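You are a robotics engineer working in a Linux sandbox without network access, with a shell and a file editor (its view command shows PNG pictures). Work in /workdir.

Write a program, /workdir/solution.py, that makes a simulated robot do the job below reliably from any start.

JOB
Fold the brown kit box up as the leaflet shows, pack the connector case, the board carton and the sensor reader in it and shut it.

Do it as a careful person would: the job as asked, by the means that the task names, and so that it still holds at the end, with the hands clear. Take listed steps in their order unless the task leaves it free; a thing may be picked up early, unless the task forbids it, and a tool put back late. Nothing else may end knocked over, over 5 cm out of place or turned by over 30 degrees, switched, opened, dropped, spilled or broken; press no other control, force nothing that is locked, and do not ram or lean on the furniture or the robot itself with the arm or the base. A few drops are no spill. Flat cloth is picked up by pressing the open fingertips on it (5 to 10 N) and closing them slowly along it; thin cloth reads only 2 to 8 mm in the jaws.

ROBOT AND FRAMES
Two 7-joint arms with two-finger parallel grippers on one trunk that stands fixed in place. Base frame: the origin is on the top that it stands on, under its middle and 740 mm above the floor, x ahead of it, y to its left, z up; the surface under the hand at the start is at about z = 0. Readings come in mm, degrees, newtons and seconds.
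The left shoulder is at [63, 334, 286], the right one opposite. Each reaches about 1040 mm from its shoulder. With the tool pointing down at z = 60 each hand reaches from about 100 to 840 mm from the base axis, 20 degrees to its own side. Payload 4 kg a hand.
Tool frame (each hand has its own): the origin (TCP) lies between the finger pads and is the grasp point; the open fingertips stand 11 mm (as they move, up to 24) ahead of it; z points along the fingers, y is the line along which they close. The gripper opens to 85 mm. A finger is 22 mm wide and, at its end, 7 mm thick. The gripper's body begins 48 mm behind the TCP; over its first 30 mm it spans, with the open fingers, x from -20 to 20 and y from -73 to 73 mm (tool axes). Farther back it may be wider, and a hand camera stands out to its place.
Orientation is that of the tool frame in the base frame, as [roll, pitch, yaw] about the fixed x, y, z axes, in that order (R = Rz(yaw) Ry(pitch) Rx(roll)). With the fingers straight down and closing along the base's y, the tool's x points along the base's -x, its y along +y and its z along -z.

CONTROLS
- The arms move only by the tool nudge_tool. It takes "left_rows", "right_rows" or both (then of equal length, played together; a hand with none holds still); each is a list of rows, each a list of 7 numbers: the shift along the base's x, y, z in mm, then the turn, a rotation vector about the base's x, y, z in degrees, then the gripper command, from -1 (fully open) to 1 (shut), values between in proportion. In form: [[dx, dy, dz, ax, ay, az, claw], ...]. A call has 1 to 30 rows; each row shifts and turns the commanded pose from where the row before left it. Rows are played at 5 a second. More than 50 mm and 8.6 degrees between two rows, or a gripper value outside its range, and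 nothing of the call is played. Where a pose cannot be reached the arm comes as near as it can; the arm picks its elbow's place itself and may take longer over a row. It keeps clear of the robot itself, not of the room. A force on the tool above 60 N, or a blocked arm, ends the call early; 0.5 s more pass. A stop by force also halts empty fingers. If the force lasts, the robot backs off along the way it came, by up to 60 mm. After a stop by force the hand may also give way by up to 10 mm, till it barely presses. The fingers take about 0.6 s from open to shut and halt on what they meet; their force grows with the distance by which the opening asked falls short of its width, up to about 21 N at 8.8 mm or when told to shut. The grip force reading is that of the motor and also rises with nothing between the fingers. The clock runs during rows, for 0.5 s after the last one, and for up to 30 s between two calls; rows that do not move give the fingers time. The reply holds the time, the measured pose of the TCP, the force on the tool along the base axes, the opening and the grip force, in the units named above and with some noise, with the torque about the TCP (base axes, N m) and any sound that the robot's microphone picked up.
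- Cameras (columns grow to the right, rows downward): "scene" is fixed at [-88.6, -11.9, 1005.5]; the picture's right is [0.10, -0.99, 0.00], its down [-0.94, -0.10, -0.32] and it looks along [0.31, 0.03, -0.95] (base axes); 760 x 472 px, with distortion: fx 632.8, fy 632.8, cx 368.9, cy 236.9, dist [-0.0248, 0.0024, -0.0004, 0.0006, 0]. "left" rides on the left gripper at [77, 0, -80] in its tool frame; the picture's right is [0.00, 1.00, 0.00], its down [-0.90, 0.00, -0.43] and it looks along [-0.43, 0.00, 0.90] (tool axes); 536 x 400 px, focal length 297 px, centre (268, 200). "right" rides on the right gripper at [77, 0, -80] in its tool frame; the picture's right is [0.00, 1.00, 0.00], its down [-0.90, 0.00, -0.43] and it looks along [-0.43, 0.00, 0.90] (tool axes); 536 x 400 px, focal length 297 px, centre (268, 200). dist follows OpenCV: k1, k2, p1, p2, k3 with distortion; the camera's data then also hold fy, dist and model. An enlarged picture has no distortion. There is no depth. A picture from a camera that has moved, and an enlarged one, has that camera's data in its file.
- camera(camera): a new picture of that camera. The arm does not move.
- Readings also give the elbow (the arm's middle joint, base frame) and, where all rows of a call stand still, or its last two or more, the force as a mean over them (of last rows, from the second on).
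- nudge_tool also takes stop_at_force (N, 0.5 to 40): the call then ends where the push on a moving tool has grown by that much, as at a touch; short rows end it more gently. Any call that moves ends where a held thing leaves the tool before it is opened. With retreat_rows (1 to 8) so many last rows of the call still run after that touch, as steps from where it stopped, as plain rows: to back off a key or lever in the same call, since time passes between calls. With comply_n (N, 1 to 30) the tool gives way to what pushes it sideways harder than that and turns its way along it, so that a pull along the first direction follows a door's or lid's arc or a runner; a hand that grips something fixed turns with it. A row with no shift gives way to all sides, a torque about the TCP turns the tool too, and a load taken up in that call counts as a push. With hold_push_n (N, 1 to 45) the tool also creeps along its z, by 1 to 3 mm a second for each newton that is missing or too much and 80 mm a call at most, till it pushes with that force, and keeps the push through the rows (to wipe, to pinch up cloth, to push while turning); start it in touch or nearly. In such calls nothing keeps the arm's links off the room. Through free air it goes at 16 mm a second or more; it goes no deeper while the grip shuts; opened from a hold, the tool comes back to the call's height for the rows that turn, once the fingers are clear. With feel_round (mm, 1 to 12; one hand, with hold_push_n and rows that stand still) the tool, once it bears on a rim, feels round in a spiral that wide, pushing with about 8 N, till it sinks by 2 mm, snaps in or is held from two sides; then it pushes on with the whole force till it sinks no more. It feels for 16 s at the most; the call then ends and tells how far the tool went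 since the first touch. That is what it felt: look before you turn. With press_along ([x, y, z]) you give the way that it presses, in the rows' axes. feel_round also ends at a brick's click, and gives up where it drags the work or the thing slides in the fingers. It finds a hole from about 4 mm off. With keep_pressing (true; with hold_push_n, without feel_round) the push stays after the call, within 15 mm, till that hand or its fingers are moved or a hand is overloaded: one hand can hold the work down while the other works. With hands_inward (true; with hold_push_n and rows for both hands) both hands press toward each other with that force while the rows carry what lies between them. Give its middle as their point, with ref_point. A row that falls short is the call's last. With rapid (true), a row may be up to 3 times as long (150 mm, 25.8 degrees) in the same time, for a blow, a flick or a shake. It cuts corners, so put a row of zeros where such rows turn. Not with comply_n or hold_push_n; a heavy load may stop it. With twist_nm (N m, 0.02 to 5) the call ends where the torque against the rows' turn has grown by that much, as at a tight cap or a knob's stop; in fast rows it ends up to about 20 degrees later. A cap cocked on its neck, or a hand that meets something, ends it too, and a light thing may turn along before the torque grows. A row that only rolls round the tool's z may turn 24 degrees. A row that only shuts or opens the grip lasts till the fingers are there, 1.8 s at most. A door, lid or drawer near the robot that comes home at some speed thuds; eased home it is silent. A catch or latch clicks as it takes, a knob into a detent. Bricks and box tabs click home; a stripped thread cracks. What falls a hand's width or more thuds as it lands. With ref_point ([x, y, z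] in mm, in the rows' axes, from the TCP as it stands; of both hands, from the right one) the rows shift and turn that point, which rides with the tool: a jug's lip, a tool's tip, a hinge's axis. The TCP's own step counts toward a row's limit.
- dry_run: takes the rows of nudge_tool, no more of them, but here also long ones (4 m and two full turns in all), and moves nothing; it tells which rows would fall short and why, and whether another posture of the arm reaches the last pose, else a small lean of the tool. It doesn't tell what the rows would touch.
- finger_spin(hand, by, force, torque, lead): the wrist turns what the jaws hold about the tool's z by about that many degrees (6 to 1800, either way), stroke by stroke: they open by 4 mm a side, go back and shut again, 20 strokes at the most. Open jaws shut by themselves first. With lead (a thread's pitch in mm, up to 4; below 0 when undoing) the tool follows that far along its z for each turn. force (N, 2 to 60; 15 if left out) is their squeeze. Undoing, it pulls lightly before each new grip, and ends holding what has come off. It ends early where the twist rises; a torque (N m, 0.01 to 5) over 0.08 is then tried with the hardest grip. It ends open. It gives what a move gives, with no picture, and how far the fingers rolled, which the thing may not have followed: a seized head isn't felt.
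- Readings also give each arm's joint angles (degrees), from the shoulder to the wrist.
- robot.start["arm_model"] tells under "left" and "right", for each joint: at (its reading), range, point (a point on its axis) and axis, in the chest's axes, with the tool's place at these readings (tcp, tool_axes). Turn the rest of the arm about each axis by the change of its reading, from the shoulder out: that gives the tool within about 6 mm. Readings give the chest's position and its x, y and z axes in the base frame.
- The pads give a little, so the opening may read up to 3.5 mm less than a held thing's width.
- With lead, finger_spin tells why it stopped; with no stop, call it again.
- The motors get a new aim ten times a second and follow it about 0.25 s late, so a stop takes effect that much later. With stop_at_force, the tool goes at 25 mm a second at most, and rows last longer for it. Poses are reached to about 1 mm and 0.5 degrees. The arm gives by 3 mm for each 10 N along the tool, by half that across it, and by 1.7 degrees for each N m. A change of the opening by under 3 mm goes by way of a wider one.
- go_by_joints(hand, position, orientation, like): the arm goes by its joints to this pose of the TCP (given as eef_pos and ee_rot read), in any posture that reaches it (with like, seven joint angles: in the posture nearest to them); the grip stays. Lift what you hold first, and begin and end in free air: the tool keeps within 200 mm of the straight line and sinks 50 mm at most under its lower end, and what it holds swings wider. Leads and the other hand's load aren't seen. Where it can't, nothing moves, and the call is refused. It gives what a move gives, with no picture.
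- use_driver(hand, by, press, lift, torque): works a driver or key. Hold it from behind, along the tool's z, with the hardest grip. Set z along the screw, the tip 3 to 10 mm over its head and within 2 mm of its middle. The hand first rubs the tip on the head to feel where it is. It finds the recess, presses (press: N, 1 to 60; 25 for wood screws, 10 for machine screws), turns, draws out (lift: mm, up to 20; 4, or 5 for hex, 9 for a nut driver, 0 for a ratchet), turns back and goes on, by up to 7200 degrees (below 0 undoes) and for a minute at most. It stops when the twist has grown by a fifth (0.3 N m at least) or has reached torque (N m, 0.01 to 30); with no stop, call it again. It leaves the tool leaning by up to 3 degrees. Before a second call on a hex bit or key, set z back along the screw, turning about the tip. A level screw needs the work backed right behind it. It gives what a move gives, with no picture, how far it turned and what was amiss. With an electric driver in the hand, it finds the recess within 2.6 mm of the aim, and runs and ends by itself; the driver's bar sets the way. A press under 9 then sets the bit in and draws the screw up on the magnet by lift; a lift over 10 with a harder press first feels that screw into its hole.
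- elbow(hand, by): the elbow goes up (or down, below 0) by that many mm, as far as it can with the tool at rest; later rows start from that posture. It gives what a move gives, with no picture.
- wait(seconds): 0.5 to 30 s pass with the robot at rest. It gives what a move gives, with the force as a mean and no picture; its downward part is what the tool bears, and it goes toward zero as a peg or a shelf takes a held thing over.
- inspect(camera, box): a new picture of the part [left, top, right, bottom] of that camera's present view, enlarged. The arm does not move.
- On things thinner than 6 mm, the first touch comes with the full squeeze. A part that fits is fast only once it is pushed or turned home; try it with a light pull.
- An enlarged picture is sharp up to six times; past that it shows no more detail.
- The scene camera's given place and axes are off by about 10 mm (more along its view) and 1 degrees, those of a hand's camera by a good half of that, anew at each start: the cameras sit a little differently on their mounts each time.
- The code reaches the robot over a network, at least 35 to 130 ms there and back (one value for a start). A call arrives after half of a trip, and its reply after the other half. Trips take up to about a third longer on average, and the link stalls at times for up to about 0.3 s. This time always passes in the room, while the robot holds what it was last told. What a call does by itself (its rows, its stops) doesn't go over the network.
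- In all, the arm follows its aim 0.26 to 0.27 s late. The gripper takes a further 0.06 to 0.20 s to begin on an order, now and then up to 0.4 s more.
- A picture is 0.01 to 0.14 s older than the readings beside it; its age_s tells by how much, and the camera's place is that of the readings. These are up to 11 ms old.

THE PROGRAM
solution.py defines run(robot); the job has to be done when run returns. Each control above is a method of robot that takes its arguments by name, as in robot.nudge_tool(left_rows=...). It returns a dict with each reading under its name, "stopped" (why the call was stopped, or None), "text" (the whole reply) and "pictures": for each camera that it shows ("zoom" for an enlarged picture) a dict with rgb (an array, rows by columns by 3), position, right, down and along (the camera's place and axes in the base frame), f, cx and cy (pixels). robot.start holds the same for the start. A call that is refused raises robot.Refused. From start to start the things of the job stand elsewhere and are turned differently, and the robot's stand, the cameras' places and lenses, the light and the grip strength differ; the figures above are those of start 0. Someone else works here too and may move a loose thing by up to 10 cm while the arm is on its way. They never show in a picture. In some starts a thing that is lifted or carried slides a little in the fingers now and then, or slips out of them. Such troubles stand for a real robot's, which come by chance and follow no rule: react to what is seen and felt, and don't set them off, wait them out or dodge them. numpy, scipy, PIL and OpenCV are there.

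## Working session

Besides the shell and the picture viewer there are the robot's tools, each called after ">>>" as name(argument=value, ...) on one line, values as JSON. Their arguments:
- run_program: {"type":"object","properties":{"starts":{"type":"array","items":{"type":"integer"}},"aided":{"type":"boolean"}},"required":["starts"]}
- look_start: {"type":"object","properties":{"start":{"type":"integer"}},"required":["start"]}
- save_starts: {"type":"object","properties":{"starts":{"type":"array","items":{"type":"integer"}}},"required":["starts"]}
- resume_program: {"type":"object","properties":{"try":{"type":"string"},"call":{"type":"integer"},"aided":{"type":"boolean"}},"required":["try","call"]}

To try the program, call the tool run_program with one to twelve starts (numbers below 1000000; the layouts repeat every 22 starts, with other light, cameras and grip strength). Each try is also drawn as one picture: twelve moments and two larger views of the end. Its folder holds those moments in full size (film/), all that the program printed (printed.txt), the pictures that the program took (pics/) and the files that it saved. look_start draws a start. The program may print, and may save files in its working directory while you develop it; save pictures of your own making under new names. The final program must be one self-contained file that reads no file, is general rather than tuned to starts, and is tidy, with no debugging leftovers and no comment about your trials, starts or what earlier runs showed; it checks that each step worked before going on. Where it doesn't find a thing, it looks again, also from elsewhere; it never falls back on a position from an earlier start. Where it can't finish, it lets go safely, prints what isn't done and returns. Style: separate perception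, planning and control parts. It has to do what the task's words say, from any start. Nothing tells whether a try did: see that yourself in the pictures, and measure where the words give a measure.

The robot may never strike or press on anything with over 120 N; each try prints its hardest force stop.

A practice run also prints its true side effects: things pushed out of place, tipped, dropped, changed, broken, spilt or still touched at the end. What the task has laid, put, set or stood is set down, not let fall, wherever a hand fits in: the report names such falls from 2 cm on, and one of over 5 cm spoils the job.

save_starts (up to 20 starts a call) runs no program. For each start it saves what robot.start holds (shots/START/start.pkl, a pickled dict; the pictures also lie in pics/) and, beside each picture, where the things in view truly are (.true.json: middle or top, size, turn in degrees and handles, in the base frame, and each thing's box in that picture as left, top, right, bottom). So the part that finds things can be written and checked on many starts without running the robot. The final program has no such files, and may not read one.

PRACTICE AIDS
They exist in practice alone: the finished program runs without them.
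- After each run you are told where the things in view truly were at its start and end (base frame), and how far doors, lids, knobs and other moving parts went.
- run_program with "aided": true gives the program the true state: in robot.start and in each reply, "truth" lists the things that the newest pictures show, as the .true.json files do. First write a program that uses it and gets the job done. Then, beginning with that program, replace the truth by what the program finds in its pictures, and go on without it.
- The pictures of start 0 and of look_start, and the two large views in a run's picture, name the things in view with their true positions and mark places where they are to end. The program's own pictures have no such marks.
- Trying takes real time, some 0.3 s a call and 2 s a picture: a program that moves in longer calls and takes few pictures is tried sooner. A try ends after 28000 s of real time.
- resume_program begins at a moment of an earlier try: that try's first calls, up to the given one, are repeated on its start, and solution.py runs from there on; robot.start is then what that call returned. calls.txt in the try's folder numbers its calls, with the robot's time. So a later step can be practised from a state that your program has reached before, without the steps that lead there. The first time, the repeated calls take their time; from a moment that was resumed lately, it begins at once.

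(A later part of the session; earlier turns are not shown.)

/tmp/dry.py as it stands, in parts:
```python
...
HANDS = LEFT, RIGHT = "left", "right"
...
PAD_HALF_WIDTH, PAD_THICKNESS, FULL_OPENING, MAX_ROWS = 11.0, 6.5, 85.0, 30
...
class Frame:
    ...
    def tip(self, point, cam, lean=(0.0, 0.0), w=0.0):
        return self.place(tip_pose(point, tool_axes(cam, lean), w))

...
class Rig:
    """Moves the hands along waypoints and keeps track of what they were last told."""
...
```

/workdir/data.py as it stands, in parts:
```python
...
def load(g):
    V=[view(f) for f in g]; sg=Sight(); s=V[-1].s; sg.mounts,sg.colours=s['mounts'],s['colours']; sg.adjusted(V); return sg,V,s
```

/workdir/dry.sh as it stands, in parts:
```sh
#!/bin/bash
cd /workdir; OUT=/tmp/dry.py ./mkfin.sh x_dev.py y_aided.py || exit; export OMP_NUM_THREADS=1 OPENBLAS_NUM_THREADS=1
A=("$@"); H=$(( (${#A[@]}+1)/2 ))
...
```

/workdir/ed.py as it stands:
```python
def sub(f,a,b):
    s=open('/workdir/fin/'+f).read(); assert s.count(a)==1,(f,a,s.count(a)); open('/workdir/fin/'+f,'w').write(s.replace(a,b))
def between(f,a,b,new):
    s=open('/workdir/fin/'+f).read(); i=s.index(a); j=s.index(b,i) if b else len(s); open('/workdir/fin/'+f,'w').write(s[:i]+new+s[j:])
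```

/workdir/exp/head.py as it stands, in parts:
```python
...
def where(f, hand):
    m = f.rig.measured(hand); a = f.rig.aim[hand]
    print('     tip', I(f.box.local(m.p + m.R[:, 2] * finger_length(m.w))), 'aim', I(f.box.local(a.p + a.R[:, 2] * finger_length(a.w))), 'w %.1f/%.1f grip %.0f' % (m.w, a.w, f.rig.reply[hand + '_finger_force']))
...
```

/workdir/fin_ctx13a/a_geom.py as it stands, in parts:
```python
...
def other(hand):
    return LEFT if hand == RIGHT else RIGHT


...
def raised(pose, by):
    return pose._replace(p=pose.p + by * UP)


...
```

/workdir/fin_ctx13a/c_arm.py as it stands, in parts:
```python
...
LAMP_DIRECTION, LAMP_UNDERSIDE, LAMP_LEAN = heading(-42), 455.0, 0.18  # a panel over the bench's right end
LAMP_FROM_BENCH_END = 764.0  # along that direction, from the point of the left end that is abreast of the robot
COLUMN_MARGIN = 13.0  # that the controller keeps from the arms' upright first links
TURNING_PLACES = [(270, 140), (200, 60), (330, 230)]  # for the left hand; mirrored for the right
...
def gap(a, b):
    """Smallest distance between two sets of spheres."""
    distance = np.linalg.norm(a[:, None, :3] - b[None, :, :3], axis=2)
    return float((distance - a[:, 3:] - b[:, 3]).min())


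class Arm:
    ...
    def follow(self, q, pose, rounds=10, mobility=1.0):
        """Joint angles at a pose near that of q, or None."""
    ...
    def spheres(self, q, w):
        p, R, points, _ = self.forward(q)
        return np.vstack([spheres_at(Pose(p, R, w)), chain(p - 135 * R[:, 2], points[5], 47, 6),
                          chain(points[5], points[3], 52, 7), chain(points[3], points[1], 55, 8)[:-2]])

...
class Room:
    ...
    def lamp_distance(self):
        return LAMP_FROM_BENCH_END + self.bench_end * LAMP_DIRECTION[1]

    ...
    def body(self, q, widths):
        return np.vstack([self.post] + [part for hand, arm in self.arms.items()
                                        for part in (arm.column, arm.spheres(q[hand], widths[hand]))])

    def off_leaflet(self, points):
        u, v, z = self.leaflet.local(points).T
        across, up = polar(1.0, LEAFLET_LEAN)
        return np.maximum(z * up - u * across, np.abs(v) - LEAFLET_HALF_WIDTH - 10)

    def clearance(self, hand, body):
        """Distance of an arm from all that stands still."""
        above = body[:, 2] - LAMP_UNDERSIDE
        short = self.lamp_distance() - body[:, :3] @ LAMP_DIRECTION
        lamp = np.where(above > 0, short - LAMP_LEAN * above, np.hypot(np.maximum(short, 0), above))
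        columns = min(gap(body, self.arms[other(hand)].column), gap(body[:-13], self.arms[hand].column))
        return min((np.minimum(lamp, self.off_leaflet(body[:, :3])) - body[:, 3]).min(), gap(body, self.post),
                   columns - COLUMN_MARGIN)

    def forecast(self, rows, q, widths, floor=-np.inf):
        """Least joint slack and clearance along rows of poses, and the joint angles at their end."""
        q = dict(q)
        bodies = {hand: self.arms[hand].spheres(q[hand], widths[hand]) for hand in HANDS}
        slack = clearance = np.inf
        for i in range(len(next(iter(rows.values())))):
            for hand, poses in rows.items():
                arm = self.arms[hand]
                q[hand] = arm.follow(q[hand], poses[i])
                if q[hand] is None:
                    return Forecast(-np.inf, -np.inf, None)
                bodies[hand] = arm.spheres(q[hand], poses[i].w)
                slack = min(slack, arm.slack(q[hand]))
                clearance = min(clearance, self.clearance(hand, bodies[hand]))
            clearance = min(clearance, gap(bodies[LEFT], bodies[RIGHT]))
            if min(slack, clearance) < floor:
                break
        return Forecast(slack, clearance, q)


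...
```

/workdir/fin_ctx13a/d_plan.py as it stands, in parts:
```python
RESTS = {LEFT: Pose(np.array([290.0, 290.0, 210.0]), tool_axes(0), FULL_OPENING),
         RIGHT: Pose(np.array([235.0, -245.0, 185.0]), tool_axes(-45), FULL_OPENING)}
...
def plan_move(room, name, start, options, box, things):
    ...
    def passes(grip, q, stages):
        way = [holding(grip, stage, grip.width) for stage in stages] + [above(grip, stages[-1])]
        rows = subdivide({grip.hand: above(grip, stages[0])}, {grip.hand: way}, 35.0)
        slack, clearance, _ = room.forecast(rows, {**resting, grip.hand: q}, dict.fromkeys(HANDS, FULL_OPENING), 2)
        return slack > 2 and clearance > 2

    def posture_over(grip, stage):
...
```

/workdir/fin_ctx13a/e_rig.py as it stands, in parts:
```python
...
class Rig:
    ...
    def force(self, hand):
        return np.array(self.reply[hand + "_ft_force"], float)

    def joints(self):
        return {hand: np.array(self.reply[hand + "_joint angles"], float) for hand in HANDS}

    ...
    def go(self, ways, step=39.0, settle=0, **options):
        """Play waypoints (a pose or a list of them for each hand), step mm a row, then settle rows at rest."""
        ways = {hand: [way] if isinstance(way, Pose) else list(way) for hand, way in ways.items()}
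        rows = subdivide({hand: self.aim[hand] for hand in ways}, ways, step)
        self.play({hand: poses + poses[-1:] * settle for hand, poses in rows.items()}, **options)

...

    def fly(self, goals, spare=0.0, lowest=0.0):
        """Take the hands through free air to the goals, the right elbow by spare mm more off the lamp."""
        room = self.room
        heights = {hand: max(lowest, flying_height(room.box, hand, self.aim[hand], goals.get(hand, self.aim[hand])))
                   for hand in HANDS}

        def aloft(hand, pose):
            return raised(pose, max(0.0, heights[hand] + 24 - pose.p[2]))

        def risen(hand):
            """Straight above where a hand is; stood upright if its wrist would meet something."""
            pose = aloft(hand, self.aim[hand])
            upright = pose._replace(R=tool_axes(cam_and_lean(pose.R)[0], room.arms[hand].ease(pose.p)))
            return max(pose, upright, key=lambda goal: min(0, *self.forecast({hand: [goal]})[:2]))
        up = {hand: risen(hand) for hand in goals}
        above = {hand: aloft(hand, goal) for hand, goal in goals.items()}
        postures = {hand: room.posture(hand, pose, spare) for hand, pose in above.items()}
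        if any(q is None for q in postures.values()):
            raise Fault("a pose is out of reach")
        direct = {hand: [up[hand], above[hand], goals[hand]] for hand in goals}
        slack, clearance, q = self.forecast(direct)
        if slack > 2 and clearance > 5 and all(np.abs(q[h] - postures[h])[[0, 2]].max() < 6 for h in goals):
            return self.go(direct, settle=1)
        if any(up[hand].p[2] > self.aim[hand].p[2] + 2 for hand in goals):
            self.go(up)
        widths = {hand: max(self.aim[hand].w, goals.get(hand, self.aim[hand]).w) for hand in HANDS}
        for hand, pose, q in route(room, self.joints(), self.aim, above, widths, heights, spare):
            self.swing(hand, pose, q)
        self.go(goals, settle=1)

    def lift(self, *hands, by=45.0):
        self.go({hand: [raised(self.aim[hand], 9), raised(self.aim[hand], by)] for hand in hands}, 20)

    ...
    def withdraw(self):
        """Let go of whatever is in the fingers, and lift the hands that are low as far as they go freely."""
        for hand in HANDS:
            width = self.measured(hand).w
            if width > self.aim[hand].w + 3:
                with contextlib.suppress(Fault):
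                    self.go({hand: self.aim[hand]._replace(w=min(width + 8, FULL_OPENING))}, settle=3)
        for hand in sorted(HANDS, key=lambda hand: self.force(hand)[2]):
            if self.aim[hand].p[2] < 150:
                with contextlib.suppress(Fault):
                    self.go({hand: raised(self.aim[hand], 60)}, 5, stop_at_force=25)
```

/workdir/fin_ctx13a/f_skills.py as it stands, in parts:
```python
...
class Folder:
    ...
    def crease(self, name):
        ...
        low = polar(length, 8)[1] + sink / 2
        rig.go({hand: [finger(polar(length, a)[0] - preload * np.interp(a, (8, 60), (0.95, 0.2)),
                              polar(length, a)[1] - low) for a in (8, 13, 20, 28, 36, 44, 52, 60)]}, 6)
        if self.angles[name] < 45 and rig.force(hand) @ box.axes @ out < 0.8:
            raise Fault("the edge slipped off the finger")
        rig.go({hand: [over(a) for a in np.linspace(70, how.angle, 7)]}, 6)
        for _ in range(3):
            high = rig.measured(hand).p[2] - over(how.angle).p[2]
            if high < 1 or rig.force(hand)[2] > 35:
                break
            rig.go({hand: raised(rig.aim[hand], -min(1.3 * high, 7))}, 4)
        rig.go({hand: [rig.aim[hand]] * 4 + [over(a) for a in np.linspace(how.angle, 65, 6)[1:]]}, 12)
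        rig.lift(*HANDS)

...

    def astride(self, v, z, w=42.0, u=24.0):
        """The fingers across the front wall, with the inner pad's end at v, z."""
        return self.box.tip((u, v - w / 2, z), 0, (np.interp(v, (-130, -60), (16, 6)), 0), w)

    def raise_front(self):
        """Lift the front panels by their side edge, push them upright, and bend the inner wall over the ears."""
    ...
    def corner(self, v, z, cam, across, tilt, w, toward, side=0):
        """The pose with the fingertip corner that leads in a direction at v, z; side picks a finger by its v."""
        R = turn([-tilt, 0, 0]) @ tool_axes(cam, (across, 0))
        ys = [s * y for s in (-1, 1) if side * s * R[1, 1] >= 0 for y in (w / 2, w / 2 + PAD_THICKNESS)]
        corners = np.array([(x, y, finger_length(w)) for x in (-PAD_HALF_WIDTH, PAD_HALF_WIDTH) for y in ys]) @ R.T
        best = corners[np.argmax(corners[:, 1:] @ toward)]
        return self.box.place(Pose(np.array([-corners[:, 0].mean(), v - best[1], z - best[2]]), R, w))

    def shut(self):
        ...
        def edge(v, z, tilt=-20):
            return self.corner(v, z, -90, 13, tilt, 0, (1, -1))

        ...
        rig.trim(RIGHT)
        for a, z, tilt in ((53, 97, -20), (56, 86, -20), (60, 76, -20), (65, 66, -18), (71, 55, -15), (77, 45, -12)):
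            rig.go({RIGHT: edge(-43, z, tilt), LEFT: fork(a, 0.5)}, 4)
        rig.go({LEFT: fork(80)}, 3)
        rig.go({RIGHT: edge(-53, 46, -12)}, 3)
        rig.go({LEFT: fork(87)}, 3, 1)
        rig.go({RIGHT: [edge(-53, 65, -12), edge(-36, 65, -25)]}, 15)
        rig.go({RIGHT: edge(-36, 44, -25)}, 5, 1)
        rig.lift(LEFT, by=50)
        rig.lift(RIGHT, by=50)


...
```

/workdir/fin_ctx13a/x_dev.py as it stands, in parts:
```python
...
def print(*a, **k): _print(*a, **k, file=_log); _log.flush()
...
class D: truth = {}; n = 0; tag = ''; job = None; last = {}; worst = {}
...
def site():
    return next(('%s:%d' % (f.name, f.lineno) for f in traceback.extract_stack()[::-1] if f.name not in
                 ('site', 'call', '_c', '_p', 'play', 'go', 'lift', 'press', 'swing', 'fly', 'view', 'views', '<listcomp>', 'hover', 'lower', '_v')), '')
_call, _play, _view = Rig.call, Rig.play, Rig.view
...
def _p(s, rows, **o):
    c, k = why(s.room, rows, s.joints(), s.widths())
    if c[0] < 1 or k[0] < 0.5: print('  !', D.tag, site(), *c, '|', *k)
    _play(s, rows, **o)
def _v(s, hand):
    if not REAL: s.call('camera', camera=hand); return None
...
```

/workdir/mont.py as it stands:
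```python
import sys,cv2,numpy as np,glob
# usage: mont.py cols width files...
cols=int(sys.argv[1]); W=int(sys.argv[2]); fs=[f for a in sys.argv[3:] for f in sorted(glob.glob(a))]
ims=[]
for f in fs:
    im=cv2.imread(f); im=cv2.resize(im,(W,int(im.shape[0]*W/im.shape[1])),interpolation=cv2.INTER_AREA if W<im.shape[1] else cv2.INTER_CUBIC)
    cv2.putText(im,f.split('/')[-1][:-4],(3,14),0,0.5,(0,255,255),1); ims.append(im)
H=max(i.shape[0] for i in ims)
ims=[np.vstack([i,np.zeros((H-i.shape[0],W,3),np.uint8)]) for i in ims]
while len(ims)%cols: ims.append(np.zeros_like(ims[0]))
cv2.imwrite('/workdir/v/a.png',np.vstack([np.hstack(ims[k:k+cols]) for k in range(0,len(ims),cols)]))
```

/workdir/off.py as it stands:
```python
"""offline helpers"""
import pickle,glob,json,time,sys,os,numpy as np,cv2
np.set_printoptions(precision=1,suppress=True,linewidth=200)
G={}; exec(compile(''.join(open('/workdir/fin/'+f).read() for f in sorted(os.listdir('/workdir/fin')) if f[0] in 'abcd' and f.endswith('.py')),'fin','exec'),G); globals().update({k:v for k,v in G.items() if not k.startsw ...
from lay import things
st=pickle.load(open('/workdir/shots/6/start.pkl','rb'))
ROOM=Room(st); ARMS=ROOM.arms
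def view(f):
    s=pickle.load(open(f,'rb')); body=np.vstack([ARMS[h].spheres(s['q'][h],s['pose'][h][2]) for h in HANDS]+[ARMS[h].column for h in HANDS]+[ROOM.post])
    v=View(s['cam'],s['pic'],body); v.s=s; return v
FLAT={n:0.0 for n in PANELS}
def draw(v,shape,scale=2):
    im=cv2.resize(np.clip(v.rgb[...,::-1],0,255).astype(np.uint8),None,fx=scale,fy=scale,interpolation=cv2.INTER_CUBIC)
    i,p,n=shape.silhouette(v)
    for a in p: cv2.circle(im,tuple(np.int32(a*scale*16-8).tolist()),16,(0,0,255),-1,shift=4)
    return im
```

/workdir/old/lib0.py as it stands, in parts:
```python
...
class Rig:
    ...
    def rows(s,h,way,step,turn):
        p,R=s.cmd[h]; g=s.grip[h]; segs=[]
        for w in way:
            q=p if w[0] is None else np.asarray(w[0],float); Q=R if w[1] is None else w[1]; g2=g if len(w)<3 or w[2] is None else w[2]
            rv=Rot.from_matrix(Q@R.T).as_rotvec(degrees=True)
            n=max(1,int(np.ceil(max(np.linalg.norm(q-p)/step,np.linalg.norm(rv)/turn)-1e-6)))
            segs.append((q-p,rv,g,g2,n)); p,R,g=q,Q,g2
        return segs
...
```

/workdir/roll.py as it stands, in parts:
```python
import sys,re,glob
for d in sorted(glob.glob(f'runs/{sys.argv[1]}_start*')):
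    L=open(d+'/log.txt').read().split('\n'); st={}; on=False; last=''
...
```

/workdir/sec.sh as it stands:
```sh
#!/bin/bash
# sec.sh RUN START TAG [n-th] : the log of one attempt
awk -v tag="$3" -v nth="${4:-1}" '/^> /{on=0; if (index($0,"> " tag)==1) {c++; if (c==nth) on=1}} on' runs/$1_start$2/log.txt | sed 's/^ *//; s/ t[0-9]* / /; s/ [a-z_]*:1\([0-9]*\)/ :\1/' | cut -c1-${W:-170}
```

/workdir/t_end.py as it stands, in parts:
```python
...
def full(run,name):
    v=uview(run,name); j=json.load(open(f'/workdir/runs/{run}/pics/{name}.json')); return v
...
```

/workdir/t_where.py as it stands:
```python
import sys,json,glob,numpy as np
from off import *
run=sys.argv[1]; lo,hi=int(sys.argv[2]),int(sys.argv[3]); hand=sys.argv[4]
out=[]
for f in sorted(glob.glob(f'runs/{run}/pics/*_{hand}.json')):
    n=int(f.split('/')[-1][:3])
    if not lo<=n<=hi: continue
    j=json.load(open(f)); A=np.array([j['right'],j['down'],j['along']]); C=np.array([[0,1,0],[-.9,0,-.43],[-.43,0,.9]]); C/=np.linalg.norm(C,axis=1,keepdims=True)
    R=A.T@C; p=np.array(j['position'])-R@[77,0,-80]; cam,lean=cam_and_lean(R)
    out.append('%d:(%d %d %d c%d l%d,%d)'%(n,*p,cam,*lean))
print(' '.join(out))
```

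>>> resume_program(try="082_start128", call=39)

```text
start 128: the program ran to its end; ended at 113 s after 0 calls; force stops 0; side effects: none; picture: runs/083_start128/film.png
truly, at the start (base frame, mm): brown kit box middle [146.0, 130.0, 2.0], turned -116.0 degrees; connector case middle [254.0, 303.0, 9.0], turned 160.0 degrees; brown kit box inside top [147.0, 129.0, 3.0], turned -116.0 degrees; board carton middle [348.0, 370.0, 9.0], turned 163.0 degrees; sensor reader middle [286.0, -95.0, 9.0], turned 136.0 degrees; box leaflet middle [483.0, 94.0, 133.0], turned -80.0 degrees; brown kit box lid flap middle [338.0, 37.0, 2.0], turned to 0.0 degrees (shut 90.0, open 0.0); brown kit box lid middle [278.0, 66.0, 2.0], turned to -0.0 degrees (shut 90.0, open 0.0); brown kit box right lid wing middle [243.0, -12.0, 2.0], turned to 0.0 degrees (shut 90.0, open 0.0); brown kit box left lid wing middle [318.0, 143.0, 2.0], turned to 0.0 degrees (shut 90.0, open 0.0); brown kit box back wall middle [214.0, 97.0, 2.0], turned to -0.0 degrees (shut 90.0, open 0.0); brown kit box right back ear middle [172.0, 11.0, 2.0], turned to 0.0 degrees (shut 90.0, open 0.0); brown kit box left back ear middle [255.0, 184.0, 2.0], turned to 0.0 degrees (shut 90.0, open 0.0); brown kit box right side middle [104.0, 43.0, 2.0], turned to 0.0 degrees (shut 90.0, open 0.0); brown kit box left side middle [187.0, 217.0, 2.0], turned to 0.0 degrees (shut 90.0, open 0.0); brown kit box front wall middle [77.0, 163.0, 2.0], turned to -0.0 degrees (shut 90.0, open 0.0)
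truly, at the end (base frame, mm): brown kit box middle [146.0, 130.0, 2.0], turned -116.0 degrees; connector case middle [237.0, 285.0, 9.0], turned 90.0 degrees; brown kit box inside top [147.0, 129.0, 3.0], turned -116.0 degrees; board carton middle [348.0, 370.0, 9.0], turned 163.0 degrees; sensor reader middle [316.0, -214.0, 9.0], turned 99.0 degrees; brown kit box left back ear middle [255.0, 184.0, 2.0], turned to 0.0 degrees (shut 90.0, open 0.0); brown kit box left side middle [187.0, 217.0, 2.0], turned to 0.0 degrees (shut 90.0, open 0.0); brown kit box left lid wing middle [318.0, 143.0, 2.0], turned to 0.0 degrees (shut 90.0, open 0.0); brown kit box right lid wing middle [243.0, -12.0, 2.0], turned to 0.0 degrees (shut 90.0, open 0.0); brown kit box left front ear middle [117.0, 250.0, 2.0], turned to -0.0 degrees (shut 90.0, open 0.0); brown kit box back wall middle [214.0, 97.0, 2.0], turned to -0.0 degrees (shut 90.0, open 0.0); brown kit box lid flap middle [338.0, 37.0, 2.0], turned to 0.0 degrees (shut 90.0, open 0.0); box leaflet middle [483.0, 94.0, 133.0], turned -80.0 degrees; brown kit box lid middle [278.0, 66.0, 2.0], turned to -0.0 degrees (shut 90.0, open 0.0); brown kit box right back ear middle [172.0, 11.0, 2.0], turned to 0.0 degrees (shut 90.0, open 0.0); brown kit box front wall middle [77.0, 163.0, 2.0], turned to -0.0 degrees (shut 90.0, open 0.0)
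truly, parts that move: brown kit box lid flap turns from 90 (shut) to 0 (open) degrees: 0 at the start, 0 to 0 on the way, 0 at the end; brown kit box lid turns from 90 (shut) to 0 (open) degrees: -0 at the start, -0 to -0 on the way, -0 at the end; brown kit box right lid wing turns from 90 (shut) to 0 (open) degrees: 0 at the start, 0 to 0 on the way, 0 at the end; brown kit box left lid wing turns from 90 (shut) to 0 (open) degrees: 0 at the start, 0 to 0 on the way, 0 at the end; brown kit box back wall turns from 90 (shut) to 0 (open) degrees: -0 at the start, -0 to -0 on the way, -0 at the end; brown kit box right back ear turns from 90 (shut) to 0 (open) degrees: 0 at the start, 0 to 0 on the way, 0 at the end; brown kit box left back ear turns from 90 (shut) to 0 (open) degrees: 0 at the start, 0 to 0 on the way, 0 at the end; brown kit box right side turns from 90 (shut) to 0 (open) degrees: 0 at the start, 0 to 0 on the way, 0 at the end
{'right_joint angles': [48.9, 18.6, 32.2, 133.2, -9.7, 33.3, 80.6], 'right_eef_pos': [317.9, -244.2, 108.0], 'right_elbow': [157.1, -230.8, 685.5], 'right_ft_force': [-0.4, 0.9, 0.2], 'stopped': 'stopped in row 2 (right hand): the arm was blocked; the commanded pose is now the measured one'}
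```

>>> resume_program(try="082_start128", call=275)

```text
start 128: the program ran to its end; ended at 586 s after 0 calls; force stops 0; side effects: kit box is still touched; picture: runs/084_start128/film.png
truly, at the start (base frame, mm): brown kit box middle [146.0, 130.0, 2.0], turned -116.0 degrees; connector case middle [254.0, 303.0, 9.0], turned 160.0 degrees; brown kit box inside top [147.0, 129.0, 3.0], turned -116.0 degrees; board carton middle [348.0, 370.0, 9.0], turned 163.0 degrees; sensor reader middle [286.0, -95.0, 9.0], turned 136.0 degrees; box leaflet middle [483.0, 94.0, 133.0], turned -80.0 degrees; brown kit box lid flap middle [338.0, 37.0, 2.0], turned to 0.0 degrees (shut 90.0, open 0.0); brown kit box lid middle [278.0, 66.0, 2.0], turned to -0.0 degrees (shut 90.0, open 0.0); brown kit box right lid wing middle [243.0, -12.0, 2.0], turned to 0.0 degrees (shut 90.0, open 0.0); brown kit box left lid wing middle [318.0, 143.0, 2.0], turned to 0.0 degrees (shut 90.0, open 0.0); brown kit box back wall middle [214.0, 97.0, 2.0], turned to -0.0 degrees (shut 90.0, open 0.0); brown kit box right back ear middle [172.0, 11.0, 2.0], turned to 0.0 degrees (shut 90.0, open 0.0); brown kit box left back ear middle [255.0, 184.0, 2.0], turned to 0.0 degrees (shut 90.0, open 0.0); brown kit box right side middle [104.0, 43.0, 2.0], turned to 0.0 degrees (shut 90.0, open 0.0); brown kit box left side middle [187.0, 217.0, 2.0], turned to 0.0 degrees (shut 90.0, open 0.0); brown kit box front wall middle [77.0, 163.0, 2.0], turned to -0.0 degrees (shut 90.0, open 0.0)
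truly, at the end (base frame, mm): brown kit box middle [235.0, -35.0, 1.0], turned 1.0 degrees; connector case middle [237.0, 285.0, 9.0], turned 90.0 degrees; brown kit box inside top [235.0, -33.0, 3.0], turned 1.0 degrees; board carton middle [320.0, 355.0, 9.0], turned 90.0 degrees; sensor reader middle [326.0, -245.0, 9.0], turned 90.0 degrees; brown kit box back wall middle [234.0, 41.0, 1.0], turned to 0.4 degrees (shut 90.0, open 0.0); brown kit box right back ear middle [289.0, 22.0, 22.0], turned to 82.9 degrees (shut 90.0, open 0.0); brown kit box left back ear middle [179.0, 21.0, 22.0], turned to 80.9 degrees (shut 90.0, open 0.0); brown kit box inner wall middle [237.0, -144.0, 40.0], turned to 1.1 degrees (shut 90.0, open 0.0); brown kit box right side middle [313.0, -34.0, 21.0], turned to 87.2 degrees (shut 90.0, open 0.0); brown kit box left side middle [158.0, -37.0, 21.0], turned to 87.1 degrees (shut 90.0, open 0.0); brown kit box wall top middle [237.0, -126.0, 26.0], turned to 0.8 degrees (shut 90.0, open 0.0); brown kit box left front ear middle [183.0, -90.0, 22.0], turned to 87.6 degrees (shut 90.0, open 0.0); brown kit box right front ear middle [289.0, -89.0, 22.0], turned to 85.5 degrees (shut 90.0, open 0.0); brown kit box front wall middle [236.0, -108.0, 13.0], turned to 35.6 degrees (shut 90.0, open 0.0); brown kit box lid middle [233.0, 112.0, 2.0], turned to -0.0 degrees (shut 90.0, open 0.0)
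truly, parts that move: brown kit box lid flap turns from 90 (shut) to 0 (open) degrees: 0 at the start, 0 to 0.1 on the way, 0.1 at the end; brown kit box lid turns from 90 (shut) to 0 (open) degrees: -0 at the start, -0 to 0.4 on the way, -0 at the end; brown kit box right lid wing turns from 90 (shut) to 0 (open) degrees: 0 at the start, -0.1 to 0.2 on the way, 0.2 at the end; brown kit box left lid wing turns from 90 (shut) to 0 (open) degrees: 0 at the start, 0 to 1.4 on the way, 1.2 at the end; brown kit box back wall turns from 90 (shut) to 0 (open) degrees: -0 at the start, -0.1 to 0.4 on the way, 0.4 at the end; brown kit box right back ear turns from 90 (shut) to 0 (open) degrees: 0 at the start, -78.4 to 158.3 on the way, 82.9 at the end; brown kit box left back ear turns from 90 (shut) to 0 (open) degrees: 0 at the start, -78.2 to 154.4 on the way, 80.9 at the end; brown kit box right side turns from 90 (shut) to 0 (open) degrees: 0 at the start, 0 to 160.8 on the way, 87.2 at the end
{'right_joint angles': [44.1, 35.8, 28.7, 130.6, -34.6, 38.7, 14.9], 'right_eef_pos': [271.2, -205.0, 37.5], 'right_elbow': [242.2, -158.5, 625.8], 'right_ft_force': [1.4, 0.2, 0.4], 'stopped': None}
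```

```bash
cd /workdir
python3 - <<'E'
from ed import *
sub('c_arm.py','''    def clearance(self, hand, body):
        """Distance of an arm from all that stands still."""
        above = body[:, 2] - LAMP_UNDERSIDE
        short = self.lamp_distance() - body[:, :3] @ LAMP_DIRECTION
        lamp = np.where(above > 0, short - LAMP_LEAN * above, np.hypot(np.maximum(short, 0), above))
        columns = min(gap(body, self.arms[other(hand)].column), gap(body[:-13], self.arms[hand].column))
        return min((np.minimum(lamp, self.off_leaflet(body[:, :3])) - body[:, 3]).min(), gap(body, self.post),
                   columns - COLUMN_MARGIN)
''','''    def off_lamp(self, body):
        above = body[:, 2] - LAMP_UNDERSIDE
        short = self.lamp_distance() - body[:, :3] @ LAMP_DIRECTION
        distance = np.where(above > 0, short - LAMP_LEAN * above, np.hypot(np.maximum(short, 0), above))
        return (distance - body[:, 3]).min()

    def clearance(self, hand, body):
        """Distance of an arm from all that stands still."""
        columns = min(gap(body, self.arms[other(hand)].column), gap(body[:-13], self.arms[hand].column))
        return min(self.off_lamp(body), (self.off_leaflet(body[:, :3]) - body[:, 3]).min(), gap(body, self.post),
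                   columns - COLUMN_MARGIN)
''')
sub('x_dev.py','''    _play(s, rows, **o)
''','''    if RIGHT in rows and os.environ.get('LAMP'):
        q, a, L = s.joints()[RIGHT], s.room.arms[RIGHT], []
        for P in rows[RIGHT]: q = a.follow(q, P); L.append(s.room.off_lamp(a.spheres(q, P.w)))
        if min(L) < float(os.environ['LAMP']): print('  lamp', D.tag[:14], site(), round(min(L)), 'row%d/%d' % (np.argmin(L) + 1, len(L)))
    _play(s, rows, **o)
_swing = Rig.swing
def _s(s, hand, pose, q):
    a = s.room.arms[hand]; L = min(s.room.off_lamp(a.spheres(x, 40)) for x in np.linspace(s.joints()[hand], q, 20))
    if L < float(os.environ.get('LAMP', 1)): print('  lampJ', D.tag[:14], site(), round(L))
    _swing(s, hand, pose, q)
Rig.swing = _s
''')
sub('x_dev.py',"'hover', 'lower', '_v')","'hover', 'lower', '_v', '_s')")
E
LAMP=16 W=3000 ./dry.sh 18 7 | sed 's/;[LR] [^;]*//g'
```

```text
===== 18;lamp pick_and_place carry:1664 11 row9/10;lamp pick_and_place move_item:1675 9 row4/5;lamp pick_and_place move_item:1683 9 row1/4;lamp pick_and_place move_item:1684 4 row4/4;lamp pick_and_place attempt:1747 3 row1/1;lampJ pick_and_place attempt:1747 3;lamp slide slide:1380 10 row22/33;lamp ear far front  ear:1448 12 row9/10;lamp ear far front  ear:1450 14 row5/8;lamp roll_front raise_front:1491 2 row6/10;lampJ pick_and_place attempt:1747 11;lamp pick_and_place attempt:1747 11 row1/2;lamp pick_and_place carry:1664 13 row3/16;lampJ shut shut:1636 12;! shut shut:1646 -2.5 r-lamp | 6 rj4;lamp shut shut:1646 -3 row5/9;lamp shut shut:1649 15 row1/2;lamp shut shut:1649 16 row1/3;lamp shut shut:1656 6 row4/4;lamp shut attempt:1747 4 row3/3;lampJ shut attempt:1747 4;OK;END #458 t851
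== 7;lampJ pick_and_place attempt:1747 10;lamp pick_and_place move_item:1684 13 row4/4;lampJ pick_and_place attempt:1747 13;lamp ear far front  ear:1448 12 row9/10;lamp ear far front  ear:1450 14 row5/8;lamp roll_front raise_front:1491 2 row6/10;lampJ pick_and_place attempt:1747 11;lamp pick_and_place attempt:1747 11 row1/2;lamp pick_and_place carry:1664 13 row3/16;lampJ shut shut:1636 12;! shut shut:1646 -2.5 r-lamp | 6 rj4;lamp shut shut:1646 -3 row5/9;lamp shut shut:1649 15 row1/2;lamp shut shut:1649 16 row1/3;lamp shut shut:1656 6 row4/4;lamp shut attempt:1747 4 row3/3;lampJ shut attempt:1747 4;OK;END #466 t854
```

```bash
cd /workdir && python3 - <<'E'
from ed import *
sub('c_arm.py','''    def off_lamp(self, body):
        above = body[:, 2] - LAMP_UNDERSIDE
''','''    def off_lamp(self, body):
        above = body[:, 2] - LAMP_UNDERSIDE
''')
sub('c_arm.py','''    def forecast(self, rows, q, widths, floor=-np.inf):''','''    def has_headroom(self, hand, q):
        return self.off_lamp(self.arms[hand].spheres(q[hand], FULL_OPENING)) > LAMP_MARGIN

    def forecast(self, rows, q, widths, floor=-np.inf):''')
sub('c_arm.py','''COLUMN_MARGIN = 13.0''','''LAMP_MARGIN = 12.0  # for an arm that is lifted under it
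COLUMN_MARGIN = 13.0''')
sub('d_plan.py','''        slack, clearance, _ = room.forecast(rows, {**resting, grip.hand: q}, dict.fromkeys(HANDS, FULL_OPENING), 2)
        return slack > 2 and clearance > 2
''','''        slack, clearance, q = room.forecast(rows, {**resting, grip.hand: q}, dict.fromkeys(HANDS, FULL_OPENING), 2)
        return slack > 2 and clearance > 2 and room.has_headroom(grip.hand, q)
''')
sub('e_rig.py','''    def fly(self, goals, spare=0.0, lowest=0.0):''','''    def can_rise(self, hand, by):
        """Whether the arm stays off the lamp if its hand goes straight up by that much."""
        q = self.forecast({hand: [raised(self.aim[hand], by)]}).q
        return by <= 2 or q is None or self.room.has_headroom(hand, q)

    def fly(self, goals, spare=0.0, lowest=0.0):''')
sub('e_rig.py','''        up = {hand: risen(hand) for hand in goals}
''','''        for hand, goal in goals.items():
            if goal is not RESTS[hand] and not self.can_rise(hand, heights[hand] + 24 - self.aim[hand].p[2]):
                self.fly({hand: RESTS[hand]})
        up = {hand: risen(hand) for hand in goals}
''')
sub('e_rig.py','''            if self.aim[hand].p[2] < 150:
                with contextlib.suppress(Fault):
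                    self.go({hand: raised(self.aim[hand], 60)}, 5, stop_at_force=25)''','''            free = next((by for by in (60, 45, 30, 15) if self.can_rise(hand, by)), 0)
            if free and self.aim[hand].p[2] < 150:
                with contextlib.suppress(Fault):
                    self.go({hand: raised(self.aim[hand], free)}, 5, stop_at_force=25)''')
sub('f_skills.py','''    def astride(self, v, z, w=42.0, u=24.0):
        """The fingers across the front wall, with the inner pad's end at v, z."""
        return self.box.tip((u, v - w / 2, z), 0, (np.interp(v, (-130, -60), (16, 6)), 0), w)
''','''    def astride(self, v, z, w=42.0, u=24.0):
        """The fingers across the front wall, with the inner pad's end at v, z; high up they need less lean."""
        lean = min(np.interp(v, (-130, -60), (16, 6)), np.interp(z, (50, 80), (16, 10)))
        return self.box.tip((u, v - w / 2, z), 0, (lean, 0), w)
''')
sub('f_skills.py','''            return self.corner(v, z, -90, 13, tilt, 0, (1, -1))''','''            return self.corner(v, z, -90, np.interp(z, (55, 113), (13, 8)), tilt, 0, (1, -1))''')
sub('f_skills.py','''        rig.lift(LEFT, by=50)
        rig.lift(RIGHT, by=50)
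''','''        rig.lift(LEFT, by=50)
        rig.go({RIGHT: [edge(-36, 53, -25), edge(-36, 90, -25)]}, 20)
''')
E
LAMP=16 W=3000 ./dry.sh 18 7 1 4 16 6 | sed 's/;L [^;]*//g'
```

```text
===== 18;R 0 9 0 66.0 15 z18 n4 286 -95 > 325 -245;lamp pick_and_place move_item:1698 15 row4/4;lamp pick_and_place attempt:1761 15 row1/1;lampJ pick_and_place attempt:1761 9;lamp slide slide:1393 10 row22/33;lamp ear far front  ear:1461 12 row9/10;lamp ear far front  ear:1463 14 row5/8;lampJ pick_and_place attempt:1761 10;lamp pick_and_place attempt:1761 16 row1/2;R 0 9 0 66.0 15 z58 n4 325 -245 > 232 -46;lampJ shut shut:1650 8;lamp shut shut:1660 8 row5/9;lamp shut shut:1670 15 row3/3;lamp shut attempt:1761 13 row3/3;lampJ shut attempt:1761 7;OK;END #455 t829
== 7;R 90 -14 0 28.0 15 z18 n4 242 -243 > 316 -212;R 0 9 0 66.0 15 z18 n4 316 -212 > 325 -245;lamp ear far front  ear:1461 12 row9/10;lamp ear far front  ear:1463 14 row5/8;lampJ pick_and_place attempt:1761 10;lamp pick_and_place attempt:1761 16 row1/2;R 0 9 0 66.0 15 z58 n4 325 -245 > 232 -46;lampJ shut shut:1650 8;lamp shut shut:1660 8 row5/9;lamp shut shut:1670 15 row3/3;lamp shut attempt:1761 12 row3/3;lampJ shut attempt:1761 7;OK;END #464 t845
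== 1;R 0 20 0 66.0 15 z18 n4 112 -118 > 325 -245;lamp pick_and_place move_item:1698 13 row4/4;lamp slide slide:1384 13 row1/1;lampJ slide slide:1384 13;lamp slide slide:1393 10 row18/37;lamp ear far front  ear:1461 12 row9/10;lamp ear far front  ear:1463 14 row5/8;lampJ pick_and_place attempt:1761 10;lamp pick_and_place attempt:1761 16 row1/2;R 0 9 0 66.0 15 z58 n4 325 -245 > 232 -46;lampJ shut shut:1650 8;lamp shut shut:1660 8 row5/9;lamp shut shut:1670 15 row3/3;lamp shut attempt:1761 13 row3/3;lampJ shut attempt:1761 7;OK;END #454 t816
== 4;R 180 -4 0 66.0 15 z18 n4 80 -81 > 156 -56;R 180 -9 0 66.0 15 z18 n4 156 -56 > 325 -245;lamp pick_and_place carry:1678 16 row14/15;lamp pick_and_place move_item:1689 12 row5/5;lamp pick_and_place move_item:1697 12 row1/4;lamp pick_and_place move_item:1698 14 row1/4;lamp slide slide:1384 13 row1/1;lampJ slide slide:1384 13;lamp ear far front  ear:1461 12 row9/10;lamp ear far front  ear:1463 14 row5/8;lampJ pick_and_place attempt:1761 10;lamp pick_and_place attempt:1761 16 row1/2;R 0 9 0 66.0 15 z58 n4 325 -245 > 232 -46;lampJ shut shut:1650 8;lamp shut shut:1660 8 row5/9;lamp shut shut:1670 15 row3/3;lamp shut attempt:1761 13 row3/3;lampJ shut attempt:1761 7;OK;END #464 t834
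== 16;R 0 9 0 66.0 15 z33 n5 191 -109 > 325 -245;lamp pick_and_place move_item:1689 14 row8/8;lamp pick_and_place move_item:1697 14 row1/4;lamp pick_and_place move_item:1698 15 row4/4;lamp slide slide:1384 14 row1/1;lampJ slide slide:1384 14;lamp ear far front  ear:1461 12 row9/10;lamp ear far front  ear:1463 14 row5/8;lampJ pick_and_place attempt:1761 10;lamp pick_and_place attempt:1761 16 row1/2;R 0 9 0 66.0 15 z58 n4 325 -245 > 232 -46;lampJ shut shut:1650 8;lamp shut shut:1660 9 row5/9;lamp shut shut:1670 15 row3/3;lamp shut attempt:1761 13 row3/3;lampJ shut attempt:1761 7;OK;END #454 t816
== 6;!  begin:1774 -10.5 r-lamp | 18 lj7;lamp  begin:1774 -11 row1/5;R 90 14 0 28.0 15 z18 n4 267 -304 > 245 -245;R 0 -20 0 66.0 15 z18 n4 245 -245 > 325 -245;! pick_and_place sensor reader move_item:1697 -2 r-leaf | 16 rj4;R 0 -20 0 66.0 15 z58 n4 325 -245 > 232 -46;! pick_and_place sensor reader move_item:1683 -4 r-leaf | 16 rj4;OK;END #464 t837
```

```bash
cd /workdir && for r in runs/073_start* runs/058_start*; do python3 - "$r" <<'E'
import sys,re
s=open(sys.argv[1]+'/log.txt').read()
for m in re.finditer(r'> crease flap.*?see box[^\n]*',s,re.S):
    t=m.group(); F=re.findall(r' F=(-?\d+)',t); pre=len(re.findall(r'crease:\d+',t))
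    print(sys.argv[1][5:],'n',pre,'F',' '.join(F),'|',t.split('\n')[-1][-22:],'| end',re.findall(r'END.*(BW=\d+ L=\d+ F=\d+)',s))
E
done; ./sec.sh 073 1 "crease flap" | cut -c1-130
```

```text
073_start1 n 8 F 5 61 105 108 70 57 | 0.1 n244 s0.90 F 57/56 | end ['BW=87 L=90 F=89']
073_start10 n 7 F 6 59 109 72 57 | 0.4 n241 s0.99 F 55/56 | end ['BW=86 L=91 F=87']
073_start11 n 7 F 5 58 106 72 54 | 0.6 n243 s0.90 F 55/54 | end ['BW=86 L=91 F=88']
073_start12 n 8 F 53 112 120 72 62 | 0.6 n250 s0.98 F 62/62 | end ['BW=86 L=91 F=88']
073_start13 n 9 F 1 53 109 121 70 65 | 0.4 n239 s0.89 F 60/64 | end ['BW=86 L=91 F=88']
073_start14 n 9 F 1 9 63 108 112 111 73 61 | 0.3 n253 s0.98 F 62/60 | end ['BW=86 L=91 F=88']
073_start15 n 8 F 1 56 109 116 73 61 | 0.7 n238 s0.92 F 60/61 | end ['BW=86 L=91 F=88']
073_start18 n 8 F 4 58 108 72 56 | 0.1 n210 s0.91 F 56/55 | end ['BW=86 L=91 F=88']
073_start19 n 7 F 2 56 110 72 57 | 0.1 n235 s0.89 F 58/57 | end ['BW=86 L=91 F=88']
073_start20 n 7 F 4 56 108 72 56 | 0.4 n218 s0.91 F 55/56 | end ['BW=86 L=91 F=88']
073_start21 n 7 F 4 61 108 70 56 | 0.6 n279 s0.99 F 58/56 | end ['BW=86 L=92 F=87']
073_start8 n 7 F 50 108 72 56 | 0.2 n250 s0.97 F 58/56 | end ['BW=86 L=91 F=88']
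058_start16 n 8 F 6 60 106 109 72 57 | 0.0 n271 s0.94 F 57/57 | end ['BW=86 L=91 F=88']
058_start17 n 9 F 6 61 106 108 71 57 | 0.5 n259 s0.99 F 55/56 | end ['BW=86 L=91 F=88']
058_start3 n 7 F 6 61 111 74 58 | 0.8 n259 s0.99 F 55/57 | end ['BW=86 L=91 F=87']
058_start4 n 7 F 5 61 108 74 56 | 0.2 n251 s0.94 F 57/56 | end ['BW=86 L=91 F=88']
058_start5 n 9 F 1 56 107 114 122 72 65 | 0.7 n258 s0.97 F 65/64 | end ['BW=86 L=91 F=88']
058_start7 n 7 F 6 60 109 73 56 | 0.1 n258 s0.90 F 58/56 | end ['BW=86 L=91 F=88']
058_start9 n 7 F 3 57 109 72 56 | 0.4 n280 s0.99 F 55/56 | end ['BW=86 L=91 F=88']
> crease flap #331 real 1395
#332 :293 J 
#333 :293 J 
#334 :293 l F-1 1 0 w0 z55.6 r F-1 0 0 w0 z56.6 
see still n142 s0.99 d1.2
#337 :294 l F0 0 0 w0 z6.9 r F0 0 0 w0 z10.8 
see still n68 s0.94 d2.3
#340 :299 l F0 0 3 w0 z0.3 r F-4 -6 27 w0 z3.1 
#341 :300 l F0 1 2 w0 z0.3 r F-4 -6 29 w0 z3.1 
#342 :341 l F1 9 4 w0 z0.2 r F-4 -6 29 w0 z3.1 
#343 :341 l F2 18 8 w0 z0.2 r F-3 -7 31 w0 z3.1 
#344 :351 l F-1 1 0 w0 z0.6 r F-4 -6 30 w0 z3.1 F=5
#345 :354 l F1 6 2 w0 z23.6 r F-3 -6 29 w0 z3.0 F=61
#346 :358 l F0 3 2 w0 z25.7 r F-3 -7 30 w0 z3.0 F=105
#347 :363 l F0 3 2 w0 z24.5 r F-3 -6 29 w0 z3.0 F=108
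#348 :364 l F-1 1 -1 w0 z22.5 r F-2 -6 29 w0 z3.0 F=70
#349 :365 l F1 -1 0 w0 z69.1 r F0 0 -1 w0 z35.7 F=57
#350 :675 l F0 0 0 w0 z156.0 r F0 0 -1 w0 z153.4 
see box 0.6/0.1 n244 s0.90 F 57/56
see conn 0.5/1.0 0.63 0.64
see boar 0.0/0.0 0.61
```

```bash
cd /workdir && python3 - <<'E'
from ed import *
sub('f_skills.py','''            if high < 1 or rig.force(hand)[2] > 35:''','''            if name == "flap" or high < 1 or rig.force(hand)[2] > 35:  # the flap's spring is to hold the lid shut''')
E
cat > t_packed.py <<'E'
import sys,glob,cv2,numpy as np,json
T=[]
for d in sorted(glob.glob(f'runs/{sys.argv[1]}_start*')):
    row=[]
    for k in (-3,-1):
        f=sorted(glob.glob(d+'/pics/*_right.png'))[k]; im=cv2.imread(f); j=json.load(open(f[:-4]+'.json'))
        A=np.array([j['right'],j['down'],j['along']]); y,x=np.mgrid[0:200,0:160]
        P=np.dstack([240+100-y*1.0,-50+80-x*1.0,np.full(x.shape,20. if k==-3 else 43.)]); L=(P-j['position'])@A.T
        uv=np.float32(L[...,:2]/L[...,2:]*j['f']+[j['cx'],j['cy']])
        if k==-3:
            f=sorted(glob.glob(d+'/pics/*_left.png'))[k]; im=cv2.imread(f); j=json.load(open(f[:-4]+'.json')); A=np.array([j['right'],j['down'],j['along']]); L=(P-j['position'])@A.T; uv=np.float32(L[...,:2]/L[...,2:]*j['f']+[j['cx'],j['cy']])
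        row.append(cv2.remap(im,uv,None,cv2.INTER_LINEAR))
    t=np.vstack(row); cv2.putText(t,d.split('start')[1],(2,14),0,.5,(0,255,255),1); T.append(t)
while len(T)%6: T.append(T[0]*0)
cv2.imwrite('v/a.png',np.vstack([np.hstack(T[i:i+6]) for i in range(0,len(T),6)]))
E
python3 t_packed.py 082
```

```text
(no output)
```

View /workdir/v/a.png

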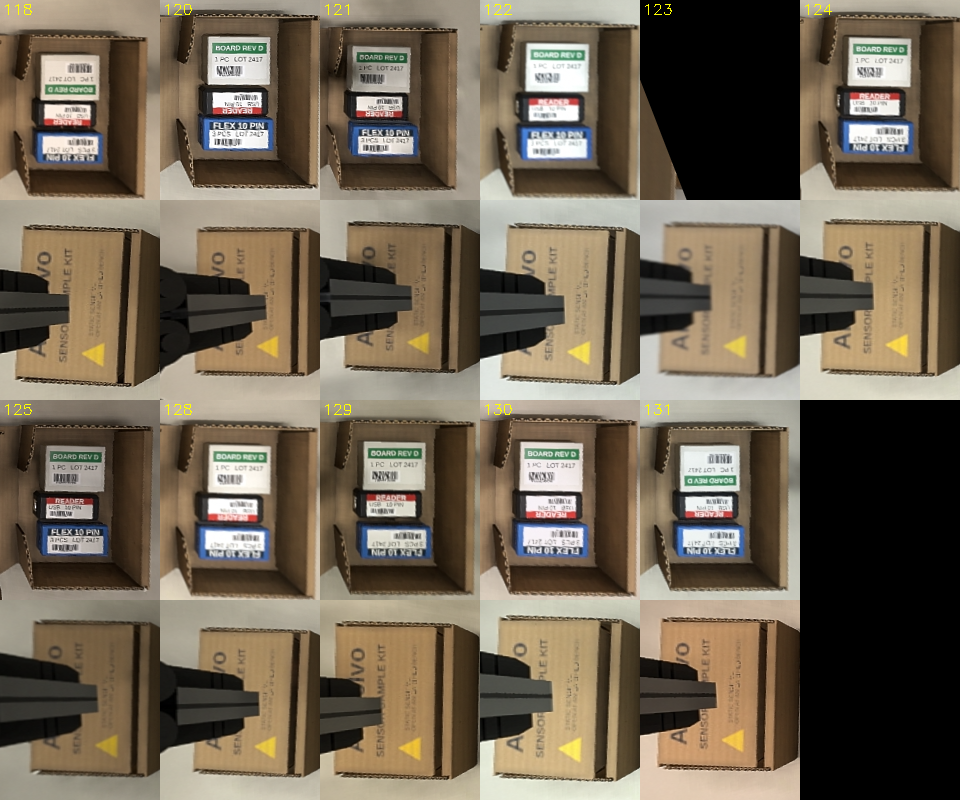

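```bash
cd /workdir && python3 t_where.py 082_start123 440 600 left; python3 t_where.py 082_start123 440 600 right; tail -62 runs/082_start123/calls.txt | awk '{printf "%s:%s%s ", $1, $2, substr($4,1,1)}'; python3 mont.py 4 400 $(ls runs/082_start123/pics/*.png | tail -8)
```

```text
440:(313 113 79 c89 l0,26) 442:(312 113 34 c89 l0,26) 457:(239 61 178 c89 l0,12) 464:(321 352 45 c1 l0,0) 472:(197 -47 95 c89 l0,0) 477:(239 63 178 c89 l0,12) 484:(319 276 45 c-1 l0,0) 492:(273 -43 90 c-90 l0,0) 497:(239 64 177 c-90 l0,13) 515:(238 64 177 c0 l1,12) 533:(289 290 207 c0 l0,0) 539:(243 164 115 c-6 l17,36) 565:(238 64 177 c-2 l1,12)
443:(243 -63 35 c-90 l12,-24) 458:(239 -167 178 c-90 l0,-12) 478:(239 -165 179 c-45 l0,-12) 498:(238 -165 179 c-45 l0,-12) 504:(170 -249 52 c0 l27,0) 511:(254 -244 90 c0 l26,0) 516:(238 -165 179 c0 l1,-12) 522:(243 -240 47 c-89 l0,20) 530:(222 -43 84 c-1 l-19,0) 534:(222 -44 144 c-1 l-19,0) 538:(242 -114 86 c-88 l12,-19) 566:(238 -165 178 c-88 l0,-12)
451:1002.9n 452:1005.6n 453:1005.7c 454:1008.1n 455:1010.0n 456:1012.0n 457:1013.8n 458:1015.4n 459:1016.8n 460:1016.9c 461:1020.7g 462:1023.0g 463:1024.0n 464:1024.1c 465:1024.2c 466:1062.0g 467:1064.3g 468:1065.7n 469:1068.4n 470:1068.5c 471:1071.0n 472:1072.8n 473:1077.6n 474:1084.2n 475:1085.2n 476:1087.0n 477:1088.5n 478:1088.5c 479:1094.5n 480:1094.6c 481:1094.7c 482:1107.6g 483:1110.9g 484:1112.2n 485:1112.2c 486:1112.4c 487:1114.2n 488:1115.4n 489:1117.1n 490:1120.9n 491:1123.9n 492:1125.2n 493:1127.6n 494:1128.4n 495:1129.6n 496:1130.9n 497:1132.1n 498:1133.3n 499:1134.5n 500:1135.3n 501:1136.8n 502:1138.0n 503:1139.5n 504:1141.3n 505:1142.7n 506:1144.2n 507:1145.5n 508:1147.1g 509:1150.2g 510:1151.2n 511:1151.3c 512:1151.4c 
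```

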